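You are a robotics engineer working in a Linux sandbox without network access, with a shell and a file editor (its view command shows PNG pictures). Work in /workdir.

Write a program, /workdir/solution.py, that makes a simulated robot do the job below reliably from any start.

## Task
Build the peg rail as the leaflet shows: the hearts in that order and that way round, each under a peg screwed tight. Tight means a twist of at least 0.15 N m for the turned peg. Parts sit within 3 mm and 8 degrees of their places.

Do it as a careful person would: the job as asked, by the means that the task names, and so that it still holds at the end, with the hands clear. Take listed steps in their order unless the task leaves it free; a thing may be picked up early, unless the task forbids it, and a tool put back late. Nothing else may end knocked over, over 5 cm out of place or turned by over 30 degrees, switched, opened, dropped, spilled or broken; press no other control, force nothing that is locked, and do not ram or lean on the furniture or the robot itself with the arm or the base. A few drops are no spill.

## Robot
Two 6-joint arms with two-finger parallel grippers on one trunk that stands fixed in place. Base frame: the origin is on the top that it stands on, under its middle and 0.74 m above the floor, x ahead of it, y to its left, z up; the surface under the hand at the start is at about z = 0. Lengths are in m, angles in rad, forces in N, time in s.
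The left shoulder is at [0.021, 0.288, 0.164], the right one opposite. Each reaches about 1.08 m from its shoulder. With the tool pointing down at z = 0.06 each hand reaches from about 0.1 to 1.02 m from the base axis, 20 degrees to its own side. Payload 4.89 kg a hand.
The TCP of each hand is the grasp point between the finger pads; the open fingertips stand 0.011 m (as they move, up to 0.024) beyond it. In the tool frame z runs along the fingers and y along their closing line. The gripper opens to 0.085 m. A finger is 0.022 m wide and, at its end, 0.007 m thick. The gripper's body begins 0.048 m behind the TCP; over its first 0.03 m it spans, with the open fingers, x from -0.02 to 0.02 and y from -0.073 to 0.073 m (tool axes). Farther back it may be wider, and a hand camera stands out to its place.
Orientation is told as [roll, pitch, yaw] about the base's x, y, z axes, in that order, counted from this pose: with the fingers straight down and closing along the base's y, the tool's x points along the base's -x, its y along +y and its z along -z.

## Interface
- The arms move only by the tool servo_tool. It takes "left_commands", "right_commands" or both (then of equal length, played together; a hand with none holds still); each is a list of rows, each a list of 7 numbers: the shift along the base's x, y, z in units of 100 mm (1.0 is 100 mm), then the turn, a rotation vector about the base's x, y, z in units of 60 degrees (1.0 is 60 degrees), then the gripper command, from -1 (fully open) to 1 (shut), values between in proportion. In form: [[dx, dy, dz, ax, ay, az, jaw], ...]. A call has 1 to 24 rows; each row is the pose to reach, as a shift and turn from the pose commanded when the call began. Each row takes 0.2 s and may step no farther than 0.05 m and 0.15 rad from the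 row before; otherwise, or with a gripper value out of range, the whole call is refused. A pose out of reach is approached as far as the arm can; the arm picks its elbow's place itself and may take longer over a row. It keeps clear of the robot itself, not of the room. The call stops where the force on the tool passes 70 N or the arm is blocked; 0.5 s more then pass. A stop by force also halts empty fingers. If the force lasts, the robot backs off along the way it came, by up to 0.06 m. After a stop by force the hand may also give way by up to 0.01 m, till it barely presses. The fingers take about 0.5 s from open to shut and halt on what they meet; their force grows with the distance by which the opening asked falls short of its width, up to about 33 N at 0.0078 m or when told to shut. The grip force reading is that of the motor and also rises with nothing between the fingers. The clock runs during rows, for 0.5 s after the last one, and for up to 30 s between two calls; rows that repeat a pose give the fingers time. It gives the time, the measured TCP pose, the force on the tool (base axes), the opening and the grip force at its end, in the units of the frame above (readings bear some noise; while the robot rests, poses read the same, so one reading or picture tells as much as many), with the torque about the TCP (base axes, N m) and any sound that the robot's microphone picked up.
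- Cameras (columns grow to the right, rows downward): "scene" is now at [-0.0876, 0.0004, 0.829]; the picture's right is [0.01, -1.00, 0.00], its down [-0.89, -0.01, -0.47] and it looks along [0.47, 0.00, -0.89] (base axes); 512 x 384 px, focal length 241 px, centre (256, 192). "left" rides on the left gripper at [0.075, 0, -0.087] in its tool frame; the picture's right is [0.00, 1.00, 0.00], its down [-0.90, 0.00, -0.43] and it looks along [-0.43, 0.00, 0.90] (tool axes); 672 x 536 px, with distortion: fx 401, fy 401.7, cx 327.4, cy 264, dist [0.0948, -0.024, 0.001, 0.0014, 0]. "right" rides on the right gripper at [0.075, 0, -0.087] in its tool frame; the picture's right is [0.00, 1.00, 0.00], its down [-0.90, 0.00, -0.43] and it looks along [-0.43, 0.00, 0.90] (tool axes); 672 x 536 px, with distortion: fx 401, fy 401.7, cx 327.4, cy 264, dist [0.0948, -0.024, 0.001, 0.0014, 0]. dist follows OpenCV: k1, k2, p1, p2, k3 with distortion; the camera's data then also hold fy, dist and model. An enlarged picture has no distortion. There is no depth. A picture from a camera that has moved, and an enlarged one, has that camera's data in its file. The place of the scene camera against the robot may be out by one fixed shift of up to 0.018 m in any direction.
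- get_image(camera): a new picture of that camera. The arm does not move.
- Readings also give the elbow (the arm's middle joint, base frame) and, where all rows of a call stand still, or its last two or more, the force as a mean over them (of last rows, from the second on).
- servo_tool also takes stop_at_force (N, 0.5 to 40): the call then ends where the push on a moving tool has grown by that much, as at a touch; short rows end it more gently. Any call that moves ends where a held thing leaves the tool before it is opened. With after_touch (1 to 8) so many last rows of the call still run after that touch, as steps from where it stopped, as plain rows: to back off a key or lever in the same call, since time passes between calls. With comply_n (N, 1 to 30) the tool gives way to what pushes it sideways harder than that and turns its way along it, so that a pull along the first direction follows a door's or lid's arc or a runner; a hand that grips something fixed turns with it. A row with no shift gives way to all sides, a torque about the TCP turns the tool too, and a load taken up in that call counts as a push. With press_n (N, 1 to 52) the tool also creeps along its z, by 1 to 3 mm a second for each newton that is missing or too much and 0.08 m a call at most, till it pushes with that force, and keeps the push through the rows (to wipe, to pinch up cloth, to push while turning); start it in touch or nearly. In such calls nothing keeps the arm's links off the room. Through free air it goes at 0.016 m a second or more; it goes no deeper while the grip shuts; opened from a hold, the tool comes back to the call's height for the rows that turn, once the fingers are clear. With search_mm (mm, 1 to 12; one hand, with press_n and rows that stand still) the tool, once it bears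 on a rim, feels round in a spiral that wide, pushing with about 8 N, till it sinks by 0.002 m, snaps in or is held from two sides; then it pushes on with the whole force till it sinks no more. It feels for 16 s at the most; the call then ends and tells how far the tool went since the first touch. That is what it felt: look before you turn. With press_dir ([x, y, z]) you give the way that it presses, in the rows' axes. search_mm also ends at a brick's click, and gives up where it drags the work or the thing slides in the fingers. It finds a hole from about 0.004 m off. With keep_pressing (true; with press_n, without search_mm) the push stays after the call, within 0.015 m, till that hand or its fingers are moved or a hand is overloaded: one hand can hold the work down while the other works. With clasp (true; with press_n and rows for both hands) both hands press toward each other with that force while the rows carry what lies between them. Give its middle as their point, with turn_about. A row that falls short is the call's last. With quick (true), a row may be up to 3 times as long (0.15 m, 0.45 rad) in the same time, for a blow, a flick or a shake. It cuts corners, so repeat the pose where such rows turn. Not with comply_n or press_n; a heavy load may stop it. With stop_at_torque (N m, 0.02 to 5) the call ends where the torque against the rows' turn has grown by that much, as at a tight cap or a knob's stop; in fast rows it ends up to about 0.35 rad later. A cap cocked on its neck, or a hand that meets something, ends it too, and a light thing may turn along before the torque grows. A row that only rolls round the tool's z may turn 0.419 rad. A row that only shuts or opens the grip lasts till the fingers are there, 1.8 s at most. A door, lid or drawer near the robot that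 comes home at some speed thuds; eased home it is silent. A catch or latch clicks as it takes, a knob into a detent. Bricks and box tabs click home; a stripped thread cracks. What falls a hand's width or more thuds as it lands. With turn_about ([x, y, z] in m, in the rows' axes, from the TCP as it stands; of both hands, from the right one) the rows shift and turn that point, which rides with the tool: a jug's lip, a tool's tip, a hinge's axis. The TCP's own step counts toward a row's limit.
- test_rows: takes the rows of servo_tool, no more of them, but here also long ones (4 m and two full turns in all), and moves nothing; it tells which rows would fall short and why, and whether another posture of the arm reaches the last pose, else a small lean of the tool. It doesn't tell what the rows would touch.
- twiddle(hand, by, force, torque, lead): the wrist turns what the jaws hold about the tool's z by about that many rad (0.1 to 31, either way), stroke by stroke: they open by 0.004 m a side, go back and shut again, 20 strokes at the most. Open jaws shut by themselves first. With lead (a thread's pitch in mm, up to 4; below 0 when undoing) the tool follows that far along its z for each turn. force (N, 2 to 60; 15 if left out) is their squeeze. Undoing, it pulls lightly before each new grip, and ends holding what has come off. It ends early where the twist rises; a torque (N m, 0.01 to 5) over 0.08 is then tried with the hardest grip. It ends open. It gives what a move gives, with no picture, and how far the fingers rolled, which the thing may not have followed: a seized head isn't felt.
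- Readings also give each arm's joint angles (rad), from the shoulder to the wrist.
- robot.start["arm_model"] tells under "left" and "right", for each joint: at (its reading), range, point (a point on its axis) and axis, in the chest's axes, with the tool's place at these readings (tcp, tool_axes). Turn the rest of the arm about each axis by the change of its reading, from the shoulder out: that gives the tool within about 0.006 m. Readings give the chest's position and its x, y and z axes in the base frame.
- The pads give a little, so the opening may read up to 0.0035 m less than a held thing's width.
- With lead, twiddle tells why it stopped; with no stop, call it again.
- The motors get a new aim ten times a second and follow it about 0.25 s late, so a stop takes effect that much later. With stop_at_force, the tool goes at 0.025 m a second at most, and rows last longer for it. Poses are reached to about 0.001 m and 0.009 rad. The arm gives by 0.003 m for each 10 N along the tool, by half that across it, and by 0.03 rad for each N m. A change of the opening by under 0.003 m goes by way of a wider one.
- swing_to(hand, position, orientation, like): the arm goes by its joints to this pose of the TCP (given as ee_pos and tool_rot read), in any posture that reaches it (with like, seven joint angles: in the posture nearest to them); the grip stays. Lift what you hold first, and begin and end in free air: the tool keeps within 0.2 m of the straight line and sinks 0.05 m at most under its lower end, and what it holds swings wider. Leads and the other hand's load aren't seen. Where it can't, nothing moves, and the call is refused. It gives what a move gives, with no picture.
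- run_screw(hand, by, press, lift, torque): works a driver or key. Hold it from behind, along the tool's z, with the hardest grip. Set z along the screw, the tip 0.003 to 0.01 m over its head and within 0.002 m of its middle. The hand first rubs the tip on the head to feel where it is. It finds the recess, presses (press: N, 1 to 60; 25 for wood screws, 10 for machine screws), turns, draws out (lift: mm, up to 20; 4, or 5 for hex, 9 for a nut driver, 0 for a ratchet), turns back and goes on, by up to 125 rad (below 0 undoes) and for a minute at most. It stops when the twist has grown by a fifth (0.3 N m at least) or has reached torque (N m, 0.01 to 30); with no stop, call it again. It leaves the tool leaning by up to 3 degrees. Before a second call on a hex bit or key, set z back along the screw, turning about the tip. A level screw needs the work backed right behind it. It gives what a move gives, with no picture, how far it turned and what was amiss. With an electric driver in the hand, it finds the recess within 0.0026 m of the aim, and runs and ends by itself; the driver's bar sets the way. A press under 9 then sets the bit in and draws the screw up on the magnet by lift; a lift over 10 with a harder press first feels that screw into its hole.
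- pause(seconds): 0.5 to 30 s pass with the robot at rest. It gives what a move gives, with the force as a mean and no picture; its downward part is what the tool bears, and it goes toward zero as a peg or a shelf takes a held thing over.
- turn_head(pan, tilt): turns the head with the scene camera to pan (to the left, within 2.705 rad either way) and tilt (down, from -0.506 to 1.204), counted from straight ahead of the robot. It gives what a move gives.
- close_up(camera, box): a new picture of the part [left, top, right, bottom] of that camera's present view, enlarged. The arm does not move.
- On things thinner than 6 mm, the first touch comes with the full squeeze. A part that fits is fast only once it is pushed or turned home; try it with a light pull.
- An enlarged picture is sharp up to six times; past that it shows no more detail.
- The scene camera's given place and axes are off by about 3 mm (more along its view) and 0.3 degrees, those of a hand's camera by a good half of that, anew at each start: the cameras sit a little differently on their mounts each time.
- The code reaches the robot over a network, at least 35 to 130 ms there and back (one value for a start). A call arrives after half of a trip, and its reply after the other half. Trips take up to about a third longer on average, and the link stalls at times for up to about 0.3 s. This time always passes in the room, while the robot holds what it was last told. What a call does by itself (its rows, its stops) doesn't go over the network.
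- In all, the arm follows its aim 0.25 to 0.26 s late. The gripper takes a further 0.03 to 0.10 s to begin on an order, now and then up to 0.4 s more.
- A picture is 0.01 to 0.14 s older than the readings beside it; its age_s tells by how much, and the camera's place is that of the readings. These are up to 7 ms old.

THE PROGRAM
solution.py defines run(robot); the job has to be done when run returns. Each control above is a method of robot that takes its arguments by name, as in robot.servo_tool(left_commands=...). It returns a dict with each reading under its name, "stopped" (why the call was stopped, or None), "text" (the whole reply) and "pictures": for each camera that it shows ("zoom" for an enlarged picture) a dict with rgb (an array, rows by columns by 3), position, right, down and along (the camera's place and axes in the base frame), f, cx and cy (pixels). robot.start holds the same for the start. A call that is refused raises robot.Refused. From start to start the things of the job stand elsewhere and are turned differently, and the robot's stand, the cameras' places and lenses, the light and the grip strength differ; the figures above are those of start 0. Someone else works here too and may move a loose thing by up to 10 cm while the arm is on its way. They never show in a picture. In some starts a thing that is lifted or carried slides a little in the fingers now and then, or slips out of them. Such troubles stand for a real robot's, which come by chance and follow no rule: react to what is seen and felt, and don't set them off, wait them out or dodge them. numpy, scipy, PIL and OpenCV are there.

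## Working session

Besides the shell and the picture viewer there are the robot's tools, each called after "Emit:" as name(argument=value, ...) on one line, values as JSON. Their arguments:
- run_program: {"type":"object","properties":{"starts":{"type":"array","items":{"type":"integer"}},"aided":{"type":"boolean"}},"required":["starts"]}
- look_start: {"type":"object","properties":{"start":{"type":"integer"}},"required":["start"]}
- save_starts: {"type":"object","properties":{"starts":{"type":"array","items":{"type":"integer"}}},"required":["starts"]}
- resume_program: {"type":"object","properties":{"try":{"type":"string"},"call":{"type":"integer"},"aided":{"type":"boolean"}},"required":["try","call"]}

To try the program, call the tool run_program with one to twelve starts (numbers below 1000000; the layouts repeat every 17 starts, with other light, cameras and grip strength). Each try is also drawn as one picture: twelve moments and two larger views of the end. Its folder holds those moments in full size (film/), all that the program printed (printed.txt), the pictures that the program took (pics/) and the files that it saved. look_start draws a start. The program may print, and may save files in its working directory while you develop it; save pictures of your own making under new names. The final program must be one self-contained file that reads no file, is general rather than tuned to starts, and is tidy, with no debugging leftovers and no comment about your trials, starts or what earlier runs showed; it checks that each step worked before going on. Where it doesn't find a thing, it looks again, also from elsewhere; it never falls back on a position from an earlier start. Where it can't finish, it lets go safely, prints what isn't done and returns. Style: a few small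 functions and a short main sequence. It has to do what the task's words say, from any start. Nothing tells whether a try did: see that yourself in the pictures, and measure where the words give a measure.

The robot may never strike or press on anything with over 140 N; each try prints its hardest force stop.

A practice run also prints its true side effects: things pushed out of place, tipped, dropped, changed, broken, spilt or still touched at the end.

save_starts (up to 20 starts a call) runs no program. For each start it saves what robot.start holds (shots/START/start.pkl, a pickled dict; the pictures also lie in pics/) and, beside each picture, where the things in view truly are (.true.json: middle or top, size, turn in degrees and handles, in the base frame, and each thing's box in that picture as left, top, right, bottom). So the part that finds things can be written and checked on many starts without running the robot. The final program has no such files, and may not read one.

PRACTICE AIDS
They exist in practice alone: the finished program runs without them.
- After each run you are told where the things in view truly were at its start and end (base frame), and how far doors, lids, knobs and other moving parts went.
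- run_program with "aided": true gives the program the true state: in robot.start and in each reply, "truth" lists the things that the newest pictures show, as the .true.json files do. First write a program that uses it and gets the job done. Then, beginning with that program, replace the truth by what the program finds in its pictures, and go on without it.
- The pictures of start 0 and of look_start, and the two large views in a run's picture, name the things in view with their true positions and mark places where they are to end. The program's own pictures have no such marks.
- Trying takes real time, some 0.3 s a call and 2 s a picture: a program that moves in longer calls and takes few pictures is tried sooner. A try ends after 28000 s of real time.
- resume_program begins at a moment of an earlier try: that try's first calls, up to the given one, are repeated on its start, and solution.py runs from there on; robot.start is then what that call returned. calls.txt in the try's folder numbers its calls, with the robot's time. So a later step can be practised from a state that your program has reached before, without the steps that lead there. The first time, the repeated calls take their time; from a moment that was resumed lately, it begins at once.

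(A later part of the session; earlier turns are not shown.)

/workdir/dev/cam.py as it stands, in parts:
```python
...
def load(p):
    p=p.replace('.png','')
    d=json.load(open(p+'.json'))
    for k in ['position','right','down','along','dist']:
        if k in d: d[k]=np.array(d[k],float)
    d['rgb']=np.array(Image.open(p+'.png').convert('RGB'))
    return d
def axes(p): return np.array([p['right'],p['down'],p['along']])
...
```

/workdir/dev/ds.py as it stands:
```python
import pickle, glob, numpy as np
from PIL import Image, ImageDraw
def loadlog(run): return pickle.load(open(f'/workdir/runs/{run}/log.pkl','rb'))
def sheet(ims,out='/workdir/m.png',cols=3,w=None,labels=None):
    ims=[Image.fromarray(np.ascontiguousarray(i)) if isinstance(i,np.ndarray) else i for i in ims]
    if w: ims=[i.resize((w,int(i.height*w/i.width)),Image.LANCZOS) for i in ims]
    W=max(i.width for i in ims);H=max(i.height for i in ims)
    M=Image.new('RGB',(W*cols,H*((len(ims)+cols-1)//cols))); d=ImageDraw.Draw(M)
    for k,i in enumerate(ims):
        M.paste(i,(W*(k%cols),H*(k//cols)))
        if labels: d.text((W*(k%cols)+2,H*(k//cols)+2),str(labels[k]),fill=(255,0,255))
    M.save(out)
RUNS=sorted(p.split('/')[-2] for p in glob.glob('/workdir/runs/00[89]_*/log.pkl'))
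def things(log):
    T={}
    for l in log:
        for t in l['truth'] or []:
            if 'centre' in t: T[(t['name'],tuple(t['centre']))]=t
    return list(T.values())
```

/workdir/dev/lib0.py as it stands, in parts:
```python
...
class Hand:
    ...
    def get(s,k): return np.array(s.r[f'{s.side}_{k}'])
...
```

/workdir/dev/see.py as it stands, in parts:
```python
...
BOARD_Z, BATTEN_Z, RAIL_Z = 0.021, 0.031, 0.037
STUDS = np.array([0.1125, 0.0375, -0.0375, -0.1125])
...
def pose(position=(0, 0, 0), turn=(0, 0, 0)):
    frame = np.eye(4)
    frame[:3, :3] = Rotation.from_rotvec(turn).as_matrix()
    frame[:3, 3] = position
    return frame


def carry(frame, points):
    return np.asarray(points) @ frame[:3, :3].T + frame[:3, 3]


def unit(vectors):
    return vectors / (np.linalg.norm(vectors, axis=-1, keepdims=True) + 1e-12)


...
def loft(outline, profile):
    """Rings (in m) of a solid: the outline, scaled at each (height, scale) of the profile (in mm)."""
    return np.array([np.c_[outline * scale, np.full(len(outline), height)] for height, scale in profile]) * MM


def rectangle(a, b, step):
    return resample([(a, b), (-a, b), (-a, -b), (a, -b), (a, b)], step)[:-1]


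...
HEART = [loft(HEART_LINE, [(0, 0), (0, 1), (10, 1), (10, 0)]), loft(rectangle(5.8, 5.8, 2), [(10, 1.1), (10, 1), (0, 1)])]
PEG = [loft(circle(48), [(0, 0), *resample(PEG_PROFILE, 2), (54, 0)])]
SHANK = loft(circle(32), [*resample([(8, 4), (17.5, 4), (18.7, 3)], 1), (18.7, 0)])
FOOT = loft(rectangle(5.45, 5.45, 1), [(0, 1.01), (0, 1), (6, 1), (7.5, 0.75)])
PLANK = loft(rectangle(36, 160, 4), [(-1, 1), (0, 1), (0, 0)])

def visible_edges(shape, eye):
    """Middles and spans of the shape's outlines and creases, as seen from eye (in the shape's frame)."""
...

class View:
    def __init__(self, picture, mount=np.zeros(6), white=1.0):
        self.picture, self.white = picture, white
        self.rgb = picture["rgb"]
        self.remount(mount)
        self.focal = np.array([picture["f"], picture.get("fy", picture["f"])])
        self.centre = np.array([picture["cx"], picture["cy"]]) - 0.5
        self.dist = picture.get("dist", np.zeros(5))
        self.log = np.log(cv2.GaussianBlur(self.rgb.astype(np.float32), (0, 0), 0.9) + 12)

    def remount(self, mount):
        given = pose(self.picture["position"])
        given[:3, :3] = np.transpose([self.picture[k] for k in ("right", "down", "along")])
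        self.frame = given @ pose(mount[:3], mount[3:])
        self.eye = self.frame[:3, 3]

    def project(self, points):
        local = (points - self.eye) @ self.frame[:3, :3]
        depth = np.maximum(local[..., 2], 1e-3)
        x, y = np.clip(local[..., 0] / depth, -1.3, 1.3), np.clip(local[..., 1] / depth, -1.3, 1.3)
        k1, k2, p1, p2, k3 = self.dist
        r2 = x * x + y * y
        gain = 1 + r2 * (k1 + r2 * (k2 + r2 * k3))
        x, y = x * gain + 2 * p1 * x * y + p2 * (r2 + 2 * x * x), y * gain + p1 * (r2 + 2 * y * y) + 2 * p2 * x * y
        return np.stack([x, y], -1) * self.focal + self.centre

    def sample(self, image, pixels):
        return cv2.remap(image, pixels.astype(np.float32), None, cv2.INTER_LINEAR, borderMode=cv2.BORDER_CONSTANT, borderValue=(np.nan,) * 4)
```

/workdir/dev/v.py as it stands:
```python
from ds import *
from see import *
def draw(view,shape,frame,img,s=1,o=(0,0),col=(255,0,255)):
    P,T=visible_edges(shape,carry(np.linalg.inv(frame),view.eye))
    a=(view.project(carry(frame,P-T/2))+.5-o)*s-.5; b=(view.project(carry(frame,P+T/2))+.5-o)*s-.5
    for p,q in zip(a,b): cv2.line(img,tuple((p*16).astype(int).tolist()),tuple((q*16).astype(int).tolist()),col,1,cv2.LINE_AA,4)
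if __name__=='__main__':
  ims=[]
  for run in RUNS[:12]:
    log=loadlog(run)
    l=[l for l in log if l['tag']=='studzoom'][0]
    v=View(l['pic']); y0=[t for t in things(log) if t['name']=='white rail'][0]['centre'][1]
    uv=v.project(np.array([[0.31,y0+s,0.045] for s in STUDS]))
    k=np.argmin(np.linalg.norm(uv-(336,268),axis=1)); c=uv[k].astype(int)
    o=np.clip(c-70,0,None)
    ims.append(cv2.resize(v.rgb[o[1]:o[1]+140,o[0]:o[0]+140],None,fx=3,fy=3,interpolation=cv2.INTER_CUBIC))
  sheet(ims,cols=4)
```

View /workdir/m.png

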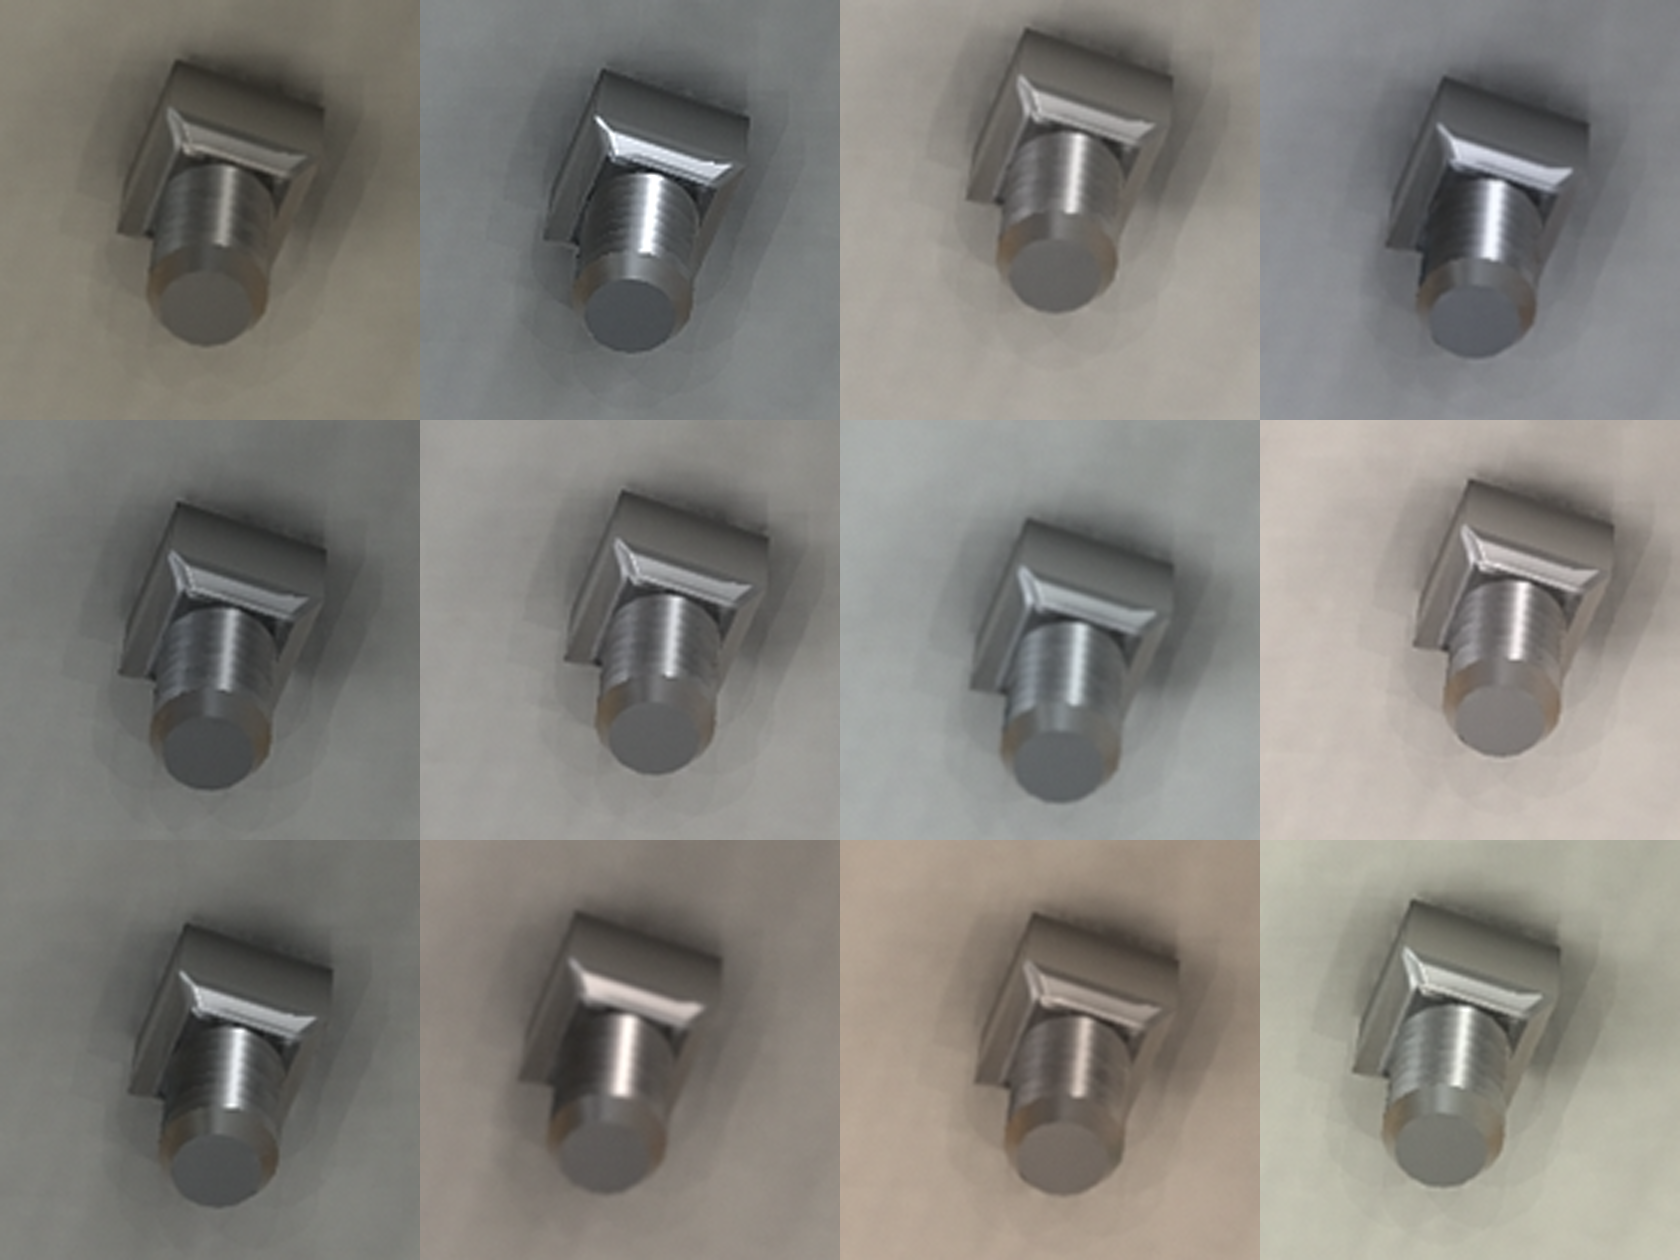

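```bash
cd /workdir/dev; python3 - <<'E'
s=open('see.py').read()
s=s[:s.index('class View:')]
s+='''
def shifted(solid, y):
    return solid + (0, y, 0)


RAIL = [PLANK] + [shifted(solid, y) for y in STUDS for solid in (SHANK, FOOT)]


def nudge(frame, change):
    """The frame shifted by change[:3] and turned about its own origin by change[3:], in the outer axes."""
    moved = pose(turn=change[3:]) @ frame
    moved[:3, 3] = frame[:3, 3] + change[:3]
    return moved


class View:
    def __init__(self, picture, mount=np.eye(4), white=1.0):
        self.rgb, self.white = picture["rgb"], white
        self.frame = pose(picture["position"])
        self.frame[:3, :3] = np.transpose([picture[k] for k in ("right", "down", "along")])
        self.frame = self.frame @ mount
        self.focal = np.array([picture["f"], picture.get("fy", picture["f"])])
        self.centre = np.array([picture["cx"], picture["cy"]]) - 0.5
        self.dist = picture.get("dist", np.zeros(5))
        light = np.log(cv2.GaussianBlur(self.rgb.astype(np.float32), (0, 0), 1.0) + 12)
        dy, dx = np.gradient(light, axis=(0, 1))
        xx, yy, xy = (dx * dx).sum(-1), (dy * dy).sum(-1), (dx * dy).sum(-1)
        scale = xx + yy + EPS * np.median(xx + yy)
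        self.edges = np.dstack([(xx - yy) / scale, 2 * xy / scale, np.sqrt(xx + yy)])

    @property
    def eye(self):
        return self.frame[:3, 3]

    def project(self, points):
        local = (points - self.eye) @ self.frame[:3, :3]
        depth = np.maximum(local[..., 2], 1e-3)
        x, y = np.clip(local[..., 0] / depth, -1.3, 1.3), np.clip(local[..., 1] / depth, -1.3, 1.3)
        k1, k2, p1, p2, k3 = self.dist
        r2 = x * x + y * y
        gain = 1 + r2 * (k1 + r2 * (k2 + r2 * k3))
        x, y = x * gain + 2 * p1 * x * y + p2 * (r2 + 2 * x * x), y * gain + p1 * (r2 + 2 * y * y) + 2 * p2 * x * y
        return np.stack([x, y], -1) * self.focal + self.centre

    def sample(self, image, pixels):
        return cv2.remap(image, pixels.astype(np.float32), None, cv2.INTER_LINEAR)

    def inside(self, pixels, margin=0):
        return ((pixels > margin) & (pixels < np.array(self.rgb.shape[1::-1]) - 1 - margin)).all(-1)

    def outline(self, shape, frame):
        """Points of the shape's edges, their pixels, their normals in the picture and their lengths there."""
        middles, spans = visible_edges(shape, carry(np.linalg.inv(frame), self.eye))
        points = carry(frame, middles)
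        along = self.project(carry(frame, middles + spans / 2)) - self.project(carry(frame, middles - spans / 2))
        return points, self.project(points), unit(along[:, ::-1] * (1, -1)), np.linalg.norm(along, axis=1)

    def edge_match(self, pixels, normals):
        """How well the picture's edges agree with these normals (-1 to 1), and how steep they are."""
        field = self.sample(self.edges, pixels)
        x, y = normals.T[..., None]
        return field[..., 0] * (x * x - y * y) + field[..., 1] * 2 * x * y, field[..., 2]

EPS = 6


def edge_terms(view, shape, frame, reach):
    """For each outline point: how it shifts with the pose and the camera's mount, and the edges found beside it."""
    points, pixels, normals, lengths = view.outline(shape, frame)
    keep = view.inside(pixels, 3)
    points, pixels, normals, lengths = points[keep], pixels[keep], normals[keep], lengths[keep]
    steps = np.arange(-reach - 1, reach + 2)
    match, steep = view.edge_match(pixels[:, None] + steps[:, None] * normals[:, None], normals)
    before, here, after = steep[:, :-2], steep[:, 1:-1], steep[:, 2:]
    peak = (here > before) & (here >= after)
    offsets = steps[1:-1] + peak * 0.5 * (before - after) / np.minimum(before - 2 * here + after, -1e-9)
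    strength = peak * np.maximum(match[:, 1:-1], 0) ** 2 * np.sqrt(here / (here.max(1, keepdims=True) + 1e-9))
    local = carry(np.linalg.inv(view.frame), points)
    slope = np.c_[normals, -(normals * local[:, :2]).sum(1) / local[:, 2]] * view.focal[0] / local[:, 2:]
    outer = slope @ view.frame[:3, :3].T
    shifts = np.c_[outer, np.cross(points - frame[:3, 3], outer), -slope, -np.cross(local, slope)]
    return shifts, offsets, strength, np.minimum(lengths, 4)


def fit(views, shape, frame, spread, reach=8):
    """Lays the shape's edges on those of the views. spread is how far the pose (6 values) and, if given,
    the camera's mount (6 more) may be off. Returns the pose and the share of the outline that lies on edges."""
    spread = np.r_[spread, np.zeros(12 - len(spread))]
    total = np.zeros(12)
    for reach in (reach, reach // 2 + 2, 4, 3):
        shifts, offsets, strength, lengths = map(np.concatenate, zip(*[edge_terms(v, shape, frame, reach) for v in views]))
        shifts, step = shifts * spread, np.zeros(12)
        for width in np.geomspace(reach / 2, 0.9, 12):
            weight = strength * np.exp(-0.5 * ((offsets - (shifts @ step)[:, None]) / width) ** 2)
            weight *= (lengths / (weight.sum(1) + 0.15))[:, None] / (4 * width ** 2)
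            step = np.linalg.solve(shifts.T * weight.sum(1) @ shifts + np.eye(12), shifts.T @ (weight * offsets).sum(1) - total)
        total += step
        change = step * spread
        frame = nudge(frame, change[:6])
        for view in views:
            view.frame = view.frame @ pose(change[6:9], change[9:])
    near = (strength * (np.abs(offsets - (shifts @ step)[:, None]) < 1.5)).max(1)
    return frame, near @ lengths / lengths.sum()
'''
open('see.py','w').write(s)
E
cat > t_cal.py <<'E'
from v import *
import time
np.set_printoptions(precision=2,suppress=True,linewidth=200)
ims=[]; out={}
for run in RUNS:
    log=loadlog(run); y0=[t for t in things(log) if t['name']=='white rail'][0]['centre'][1]
    for cam in ('left','right'):
        t=time.time()
        vs=[View(l['pic']) for l in log if l['camera']==cam and l['tag'] in('calib','mid','survey','studzoom')]
        f0=vs[0].frame.copy()
        fr=pose((0.31,y0,RAIL_Z))
        sp=[.003,.003,0,0,0,.02,.002,.002,.002,.004,.004,.004]
        fr,q=fit(vs,[PLANK],fr,sp,16)
        fr,q=fit(vs,RAIL,fr,sp,6)
        m=np.linalg.inv(f0)@vs[0].frame
        out[run,cam]=m
        print(run,cam,(fr[:3,3]-(0.31,y0,RAIL_Z))*1e3,np.degrees(np.arctan2(fr[1,0],fr[0,0])).round(2),round(q,2),m[:3,3]*1e3,np.degrees(Rotation.from_matrix(m[:3,:3]).as_rotvec()),round(time.time()-t,2))
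    if len(ims)<4:
        for v in vs[-2:]:
            im=cv2.resize(v.rgb,None,fx=2,fy=2,interpolation=cv2.INTER_CUBIC); draw(v,RAIL,fr,im,2); ims.append(im[100:1000,300:1100])
sheet(ims,cols=2); pickle.dump(out,open('mounts.pkl','wb'))
E
python3 t_cal.py
```

```text
008_start1 left [-0.83 -0.43  0.  ] 0.09 0.66 [-1.25  1.66  0.25] [ 0.13  0.   -0.1 ] 0.25
008_start1 right [0.   0.29 0.  ] -0.02 0.66 [ 0.71  1.95 -1.15] [0.03 0.04 0.09] 0.24
008_start5 left [-0.63 -0.68  0.  ] -0.1 0.66 [-0.05  0.29 -3.18] [-0.02 -0.34  0.01] 0.24
008_start5 right [-0.09  0.89  0.  ] -0.07 0.66 [-0.69 -0.24 -1.36] [-0.03  0.01 -0.06] 0.23
008_start9 left [-0.95  0.8   0.  ] 0.0 0.67 [-1.18  2.01 -1.25] [-0.03 -0.04 -0.02] 0.23
008_start9 right [-0.4 -0.4  0. ] 0.04 0.67 [-0.42 -1.51 -4.48] [-0.1   0.09 -0.04] 0.23
009_start10 left [-0.02 -0.88  0.  ] -0.04 0.66 [-0.54  0.41 -3.71] [ 0.04 -0.08 -0.04] 0.24
009_start10 right [0.01 0.58 0.  ] 0.0 0.67 [-0.88  2.26 -1.64] [ 0.06 -0.03 -0.03] 0.23
009_start11 left [-0.68 -0.8   0.  ] 0.0 0.67 [-0.71 -0.55 -0.65] [-0.18 -0.09  0.08] 0.24
009_start11 right [0.19 0.42 0.  ] -0.03 0.66 [-0.47  1.55 -0.94] [-0.05 -0.16  0.  ] 0.23
009_start12 left [-0.81  0.4   0.  ] -0.0 0.67 [-2.39 -1.02 -3.54] [-0.12 -0.03  0.08] 0.24
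009_start12 right [-0.36 -0.04  0.  ] -0.08 0.67 [ 0.35  0.78 -1.11] [-0.04  0.05  0.09] 0.23
009_start14 left [ 0.09 -0.51  0.  ] 0.03 0.65 [-0.62 -1.37 -2.63] [ 0.04 -0.02 -0.07] 0.24
009_start14 right [-0.26  0.88  0.  ] 0.0 0.66 [-1.06 -1.08 -4.05] [ 0.09 -0.05  0.01] 0.23
009_start16 left [0.51 0.57 0.  ] 0.13 0.67 [-0.9   0.37 -5.44] [ 0.05 -0.14 -0.23] 0.25
009_start16 right [-0.73  0.37  0.  ] -0.01 0.68 [-0.02  2.01 -3.66] [-0.03 -0.15 -0.05] 0.23
009_start2 left [ 0.42 -0.14  0.  ] 0.01 0.67 [-0.3  -0.59 -2.69] [-0.    0.04  0.02] 0.22
009_start2 right [-0.6   0.55  0.  ] -0.02 0.66 [ 0.42  0.15 -1.97] [-0.06 -0.09  0.17] 0.22
009_start3 left [-0.97 -0.55  0.  ] 0.13 0.66 [ 0.51 -0.34 -3.55] [ 0.05 -0.05 -0.19] 0.22
009_start3 right [0.44 0.04 0.  ] 0.02 0.66 [-1.56  1.57 -1.01] [ 0.09  0.03 -0.19] 0.22
009_start4 left [ 0.25 -0.69  0.  ] 0.14 0.67 [-1.4   0.78 -2.6 ] [0.04 0.05 0.01] 0.22
009_start4 right [-0.16  0.63  0.  ] -0.06 0.66 [-0.1   1.02 -0.93] [ 0.01 -0.09  0.05] 0.22
009_start6 left [-1.14 -0.27  0.  ] 0.09 0.66 [ 0.33  0.83 -0.37] [-0.07 -0.01 -0.04] 0.22
009_start6 right [-0.22 -0.05  0.  ] 0.03 0.67 [-0.04 -0.99 -4.18] [ 0.09  0.16 -0.08] 0.22
009_start7 left [ 0.37 -0.77  0.  ] 0.01 0.68 [-1.37  0.96 -0.41] [ 0.08 -0.15 -0.01] 0.23
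009_start7 right [0.04 0.35 0.  ] -0.04 0.65 [ 0.21  1.47 -0.8 ] [0.12 0.07 0.23] 0.22
009_start8 left [-0.31  0.99  0.  ] 0.08 0.66 [-0.26  0.24 -2.14] [-0.07  0.13 -0.07] 0.24
009_start8 right [-0.7  -0.02  0.  ] -0.03 0.69 [-0.81  0.48 -2.15] [-0.07  0.03 -0.01] 0.23
```

View /workdir/m.png

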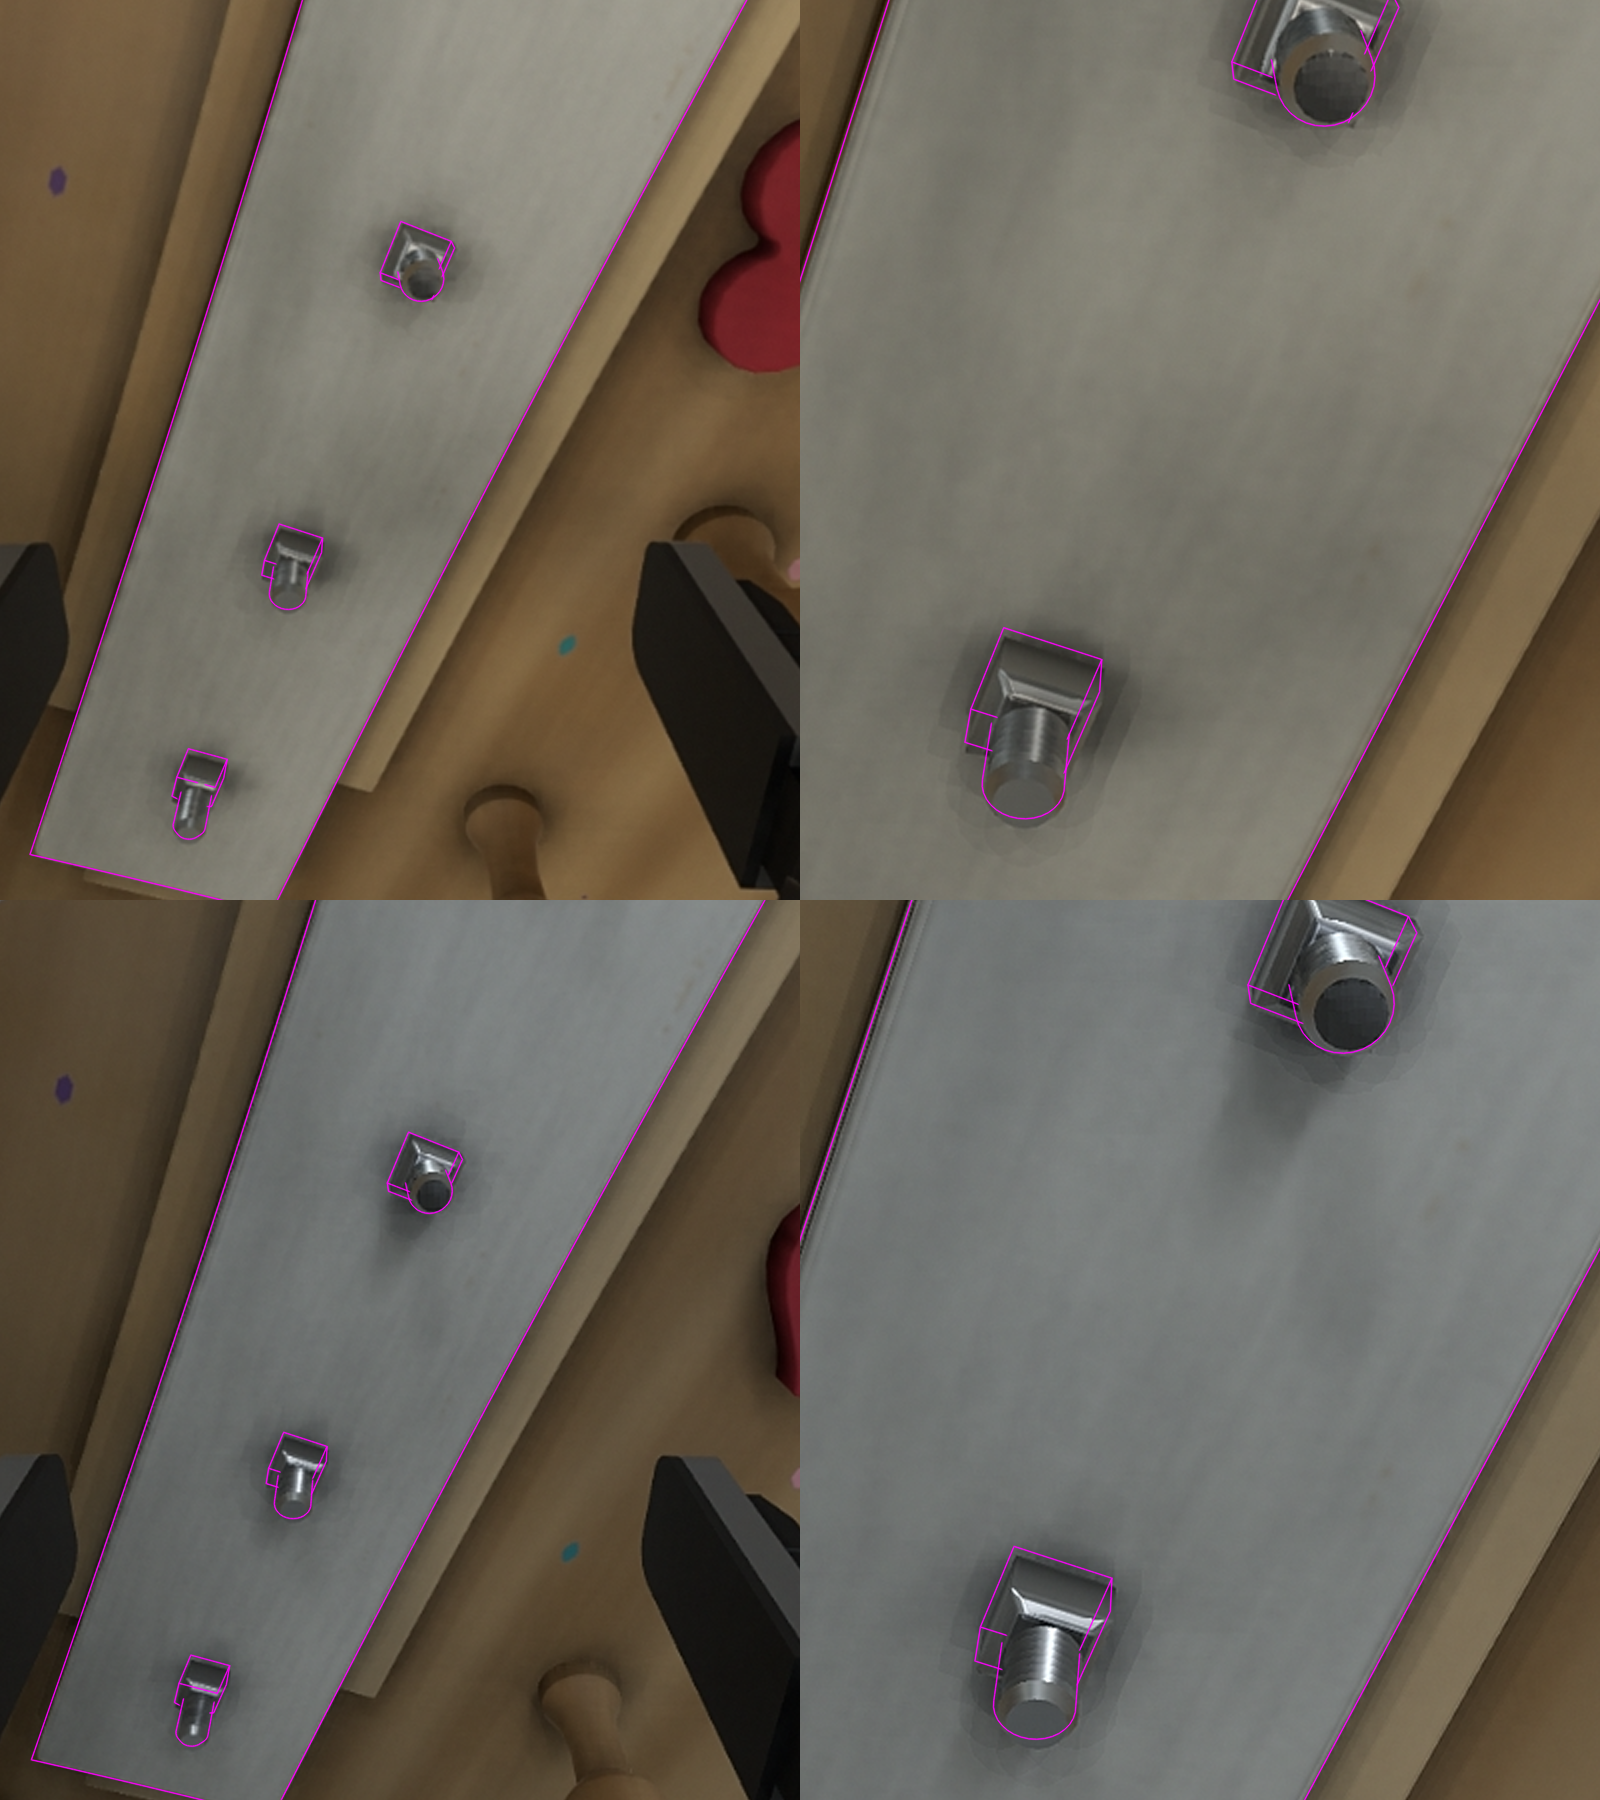

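```bash
cd /workdir/dev; cat > t_geo.py <<'E'
from v import *
import see
np.set_printoptions(precision=2,suppress=True,linewidth=200)
data=[]
for run in RUNS:
    log=loadlog(run); y0=[t for t in things(log) if t['name']=='white rail'][0]['centre'][1]
    for cam in ('left','right'):
        vs=[View(l['pic']) for l in log if l['camera']==cam and l['tag'] in('calib','mid','survey','studzoom')]
        data.append((y0,vs,[v.frame.copy() for v in vs]))
def trial(plank,studs,only=False):
    R=[]
    for y0,vs,f0 in data:
        for v,f in zip(vs,f0): v.frame=f.copy()
        fr=pose((0.31,y0,RAIL_Z))
        sp=[.003,.003,0,0,0,.02,.002,.002,.002,.004,.004,.004]
        fr,q=fit(vs,[plank],fr,sp,16)
        st=[shifted(s,y) for y in STUDS for s in studs]
        fr,q=fit(vs,st if only else [plank]+st,fr,sp,6)
        m=np.linalg.inv(f0[0])@vs[0].frame
        R.append([q*100,*(fr[:2,3]-(0.31,y0))*1e3,*m[:3,3]*1e3,*np.degrees(Rotation.from_matrix(m[:3,:3]).as_rotvec())])
    return np.array(R)
def resid(solid):
    # histogram of signed edge offsets (mm, outward positive) for the current views
    pass
if __name__=='__main__':
  R0=trial(PLANK,[SHANK,FOOT],True); print('studs only',R0.mean(0),R0.std(0))
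  for h in (0,-1,-1.5,-2,-2.5):
    for a in (0,-.3):
        pl=loft(rectangle(36+a,160+a,4),[(h-1,1),(h,1),(h,0)])
        R=trial(pl,[SHANK,FOOT]); print(h,a,R.mean(0),(R-R0).std(0))
E
python3 t_geo.py
```

```text
studs only [48.28  0.03 -0.07 -0.37  0.4  -0.59  0.1  -0.08 -0.03] [1.97 0.47 0.52 0.68 1.05 1.54 0.07 0.11 0.11]
0 0 [66.54 -0.27  0.05 -0.52  0.47 -2.19  0.   -0.03 -0.01] [1.56 0.11 0.2  0.16 0.18 0.25 0.04 0.04 0.05]
0 -0.3 [69.12 -0.21 -0.13 -0.53  0.5  -1.24  0.02 -0.05 -0.02] [1.44 0.09 0.07 0.11 0.11 0.19 0.04 0.02 0.06]
-1 0 [71.43 -0.23  0.03 -0.57  0.19 -1.13  0.02 -0.02 -0.01] [1.79 0.08 0.09 0.12 0.15 0.16 0.03 0.03 0.04]
-1 -0.3 [72.14 -0.16 -0.1  -0.5   0.3  -0.52  0.04 -0.05 -0.02] [1.24 0.06 0.06 0.09 0.09 0.12 0.03 0.02 0.05]
-1.5 0 [72.12 -0.18  0.04 -0.56  0.14 -0.83  0.04 -0.02 -0.01] [1.56 0.07 0.09 0.12 0.14 0.15 0.03 0.03 0.04]
-1.5 -0.3 [72.34 -0.11 -0.07 -0.46  0.28 -0.24  0.06 -0.06 -0.02] [1.18 0.06 0.06 0.09 0.1  0.11 0.03 0.02 0.04]
-2 0 [72.09 -0.12  0.06 -0.53  0.11 -0.59  0.05 -0.03 -0.01] [1.63 0.08 0.11 0.12 0.14 0.14 0.04 0.03 0.03]
-2 -0.3 [71.81 -0.07 -0.04 -0.41  0.25  0.07  0.08 -0.08 -0.02] [1.13 0.06 0.06 0.09 0.1  0.12 0.03 0.02 0.04]
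-2.5 0 [71.18 -0.06  0.07 -0.48  0.05 -0.4   0.05 -0.04 -0.01] [1.52 0.1  0.14 0.12 0.16 0.15 0.04 0.03 0.04]
-2.5 -0.3 [70.21 -0.03  0.08 -0.43  0.22  0.55  0.1  -0.07 -0.02] [1.21 0.08 0.19 0.13 0.15 0.27 0.04 0.04 0.04]
```

```bash
cd /workdir/dev; python3 - <<'E'
s=open('see.py').read()
s=s.replace("PLANK = loft(rectangle(36, 160, 4), [(-1, 1), (0, 1), (0, 0)])","PLANK = loft(rectangle(35.8, 159.8, 4), [(-3, 1), (-1.5, 1), (-1.5, 0)])")
s=s.replace("light = np.log(cv2.GaussianBlur(self.rgb.astype(np.float32), (0, 0), 1.0) + 12)","light = cv2.GaussianBlur(self.rgb.astype(np.float32), (0, 0), 1.0)")
open('see.py','w').write(s)
E
python3 t_cal.py | awk '{print}' | tail -4
cat > t_parts.py <<'E'
from v import *
import sys
np.set_printoptions(precision=2,suppress=True,linewidth=200)
M=pickle.load(open('mounts.pkl','rb'))
ims=[];E={'peg':[],'heart':[]}
for run in RUNS:
    log=loadlog(run); T=things(log)
    for l in log:
        if not l['tag'].startswith('hover'): continue
        v=View(l['pic'],M[run,l['camera']]); name=l['tag'][6:]
        c=[t for t in T if t['name']==name]
        t=min(c,key=lambda t:np.linalg.norm(v.project(np.array(t['centre']))-(327,290)))
        kind='peg' if 'peg' in name else 'heart'
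        sh=PEG if kind=='peg' else HEART
        fr0=pose((*t['centre'][:2],BOARD_Z),(0,0,np.radians(t['yaw']) if kind=='heart' else 0))
        fr,q=fit([v],sh,fr0,[.003,.003,float(sys.argv[2]),0,0,.1*(kind=='heart')],8)
        d=np.linalg.inv(fr0)@fr
        E[kind].append([q,*d[:3,3]*1e3,np.degrees(np.arctan2(d[1,0],d[0,0]))])
        if kind==sys.argv[1] and len(ims)<12 and len(E[kind])%4==0:
            c=v.project(carry(fr,[0,0,0.03 if kind=='peg' else 0.005])).astype(int); o=np.clip(c-80,0,None)
            im=cv2.resize(v.rgb[o[1]:o[1]+160,o[0]:o[0]+160],None,fx=3,fy=3,interpolation=cv2.INTER_CUBIC)
            im=np.clip(im*(200/np.percentile(im,99)),0,255).astype(np.uint8)
            if len(ims)%4!=3: draw(v,sh,fr,im,3,o)
            ims.append(im)
for k in E: e=np.array(E[k]); print(k,len(e),e.mean(0),e.std(0),e.min(0),e.max(0))
sheet(ims,cols=4)
E
python3 t_parts.py peg 0
```

```text
009_start7 left [ 0.45 -0.78  0.  ] 0.0 0.75 [-1.18  0.57  1.15] [ 0.11 -0.21 -0.02] 0.25
009_start7 right [0.21 0.24 0.  ] -0.03 0.72 [0.21 1.09 0.57] [0.13 0.06 0.23] 0.24
009_start8 left [-0.25  1.03  0.  ] 0.07 0.74 [-0.09 -0.23 -0.51] [-0.05  0.09 -0.07] 0.24
009_start8 right [-0.59 -0.12  0.  ] -0.01 0.75 [-0.79  0.14 -0.47] [-0.03  0.03 -0.02] 0.24
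peg 56 [ 0.53 -0.09  0.04  0.    0.  ] [0.09 0.52 0.52 0.   0.  ] [ 0.31 -1.3  -0.94  0.    0.  ] [0.7  0.81 1.06 0.   0.  ]
heart 56 [ 0.78 -0.05  0.21  0.    0.  ] [0.06 0.53 0.69 0.   0.3 ] [ 0.65 -0.85 -0.89  0.   -0.66] [0.86 1.67 1.7  0.   0.7 ]
```

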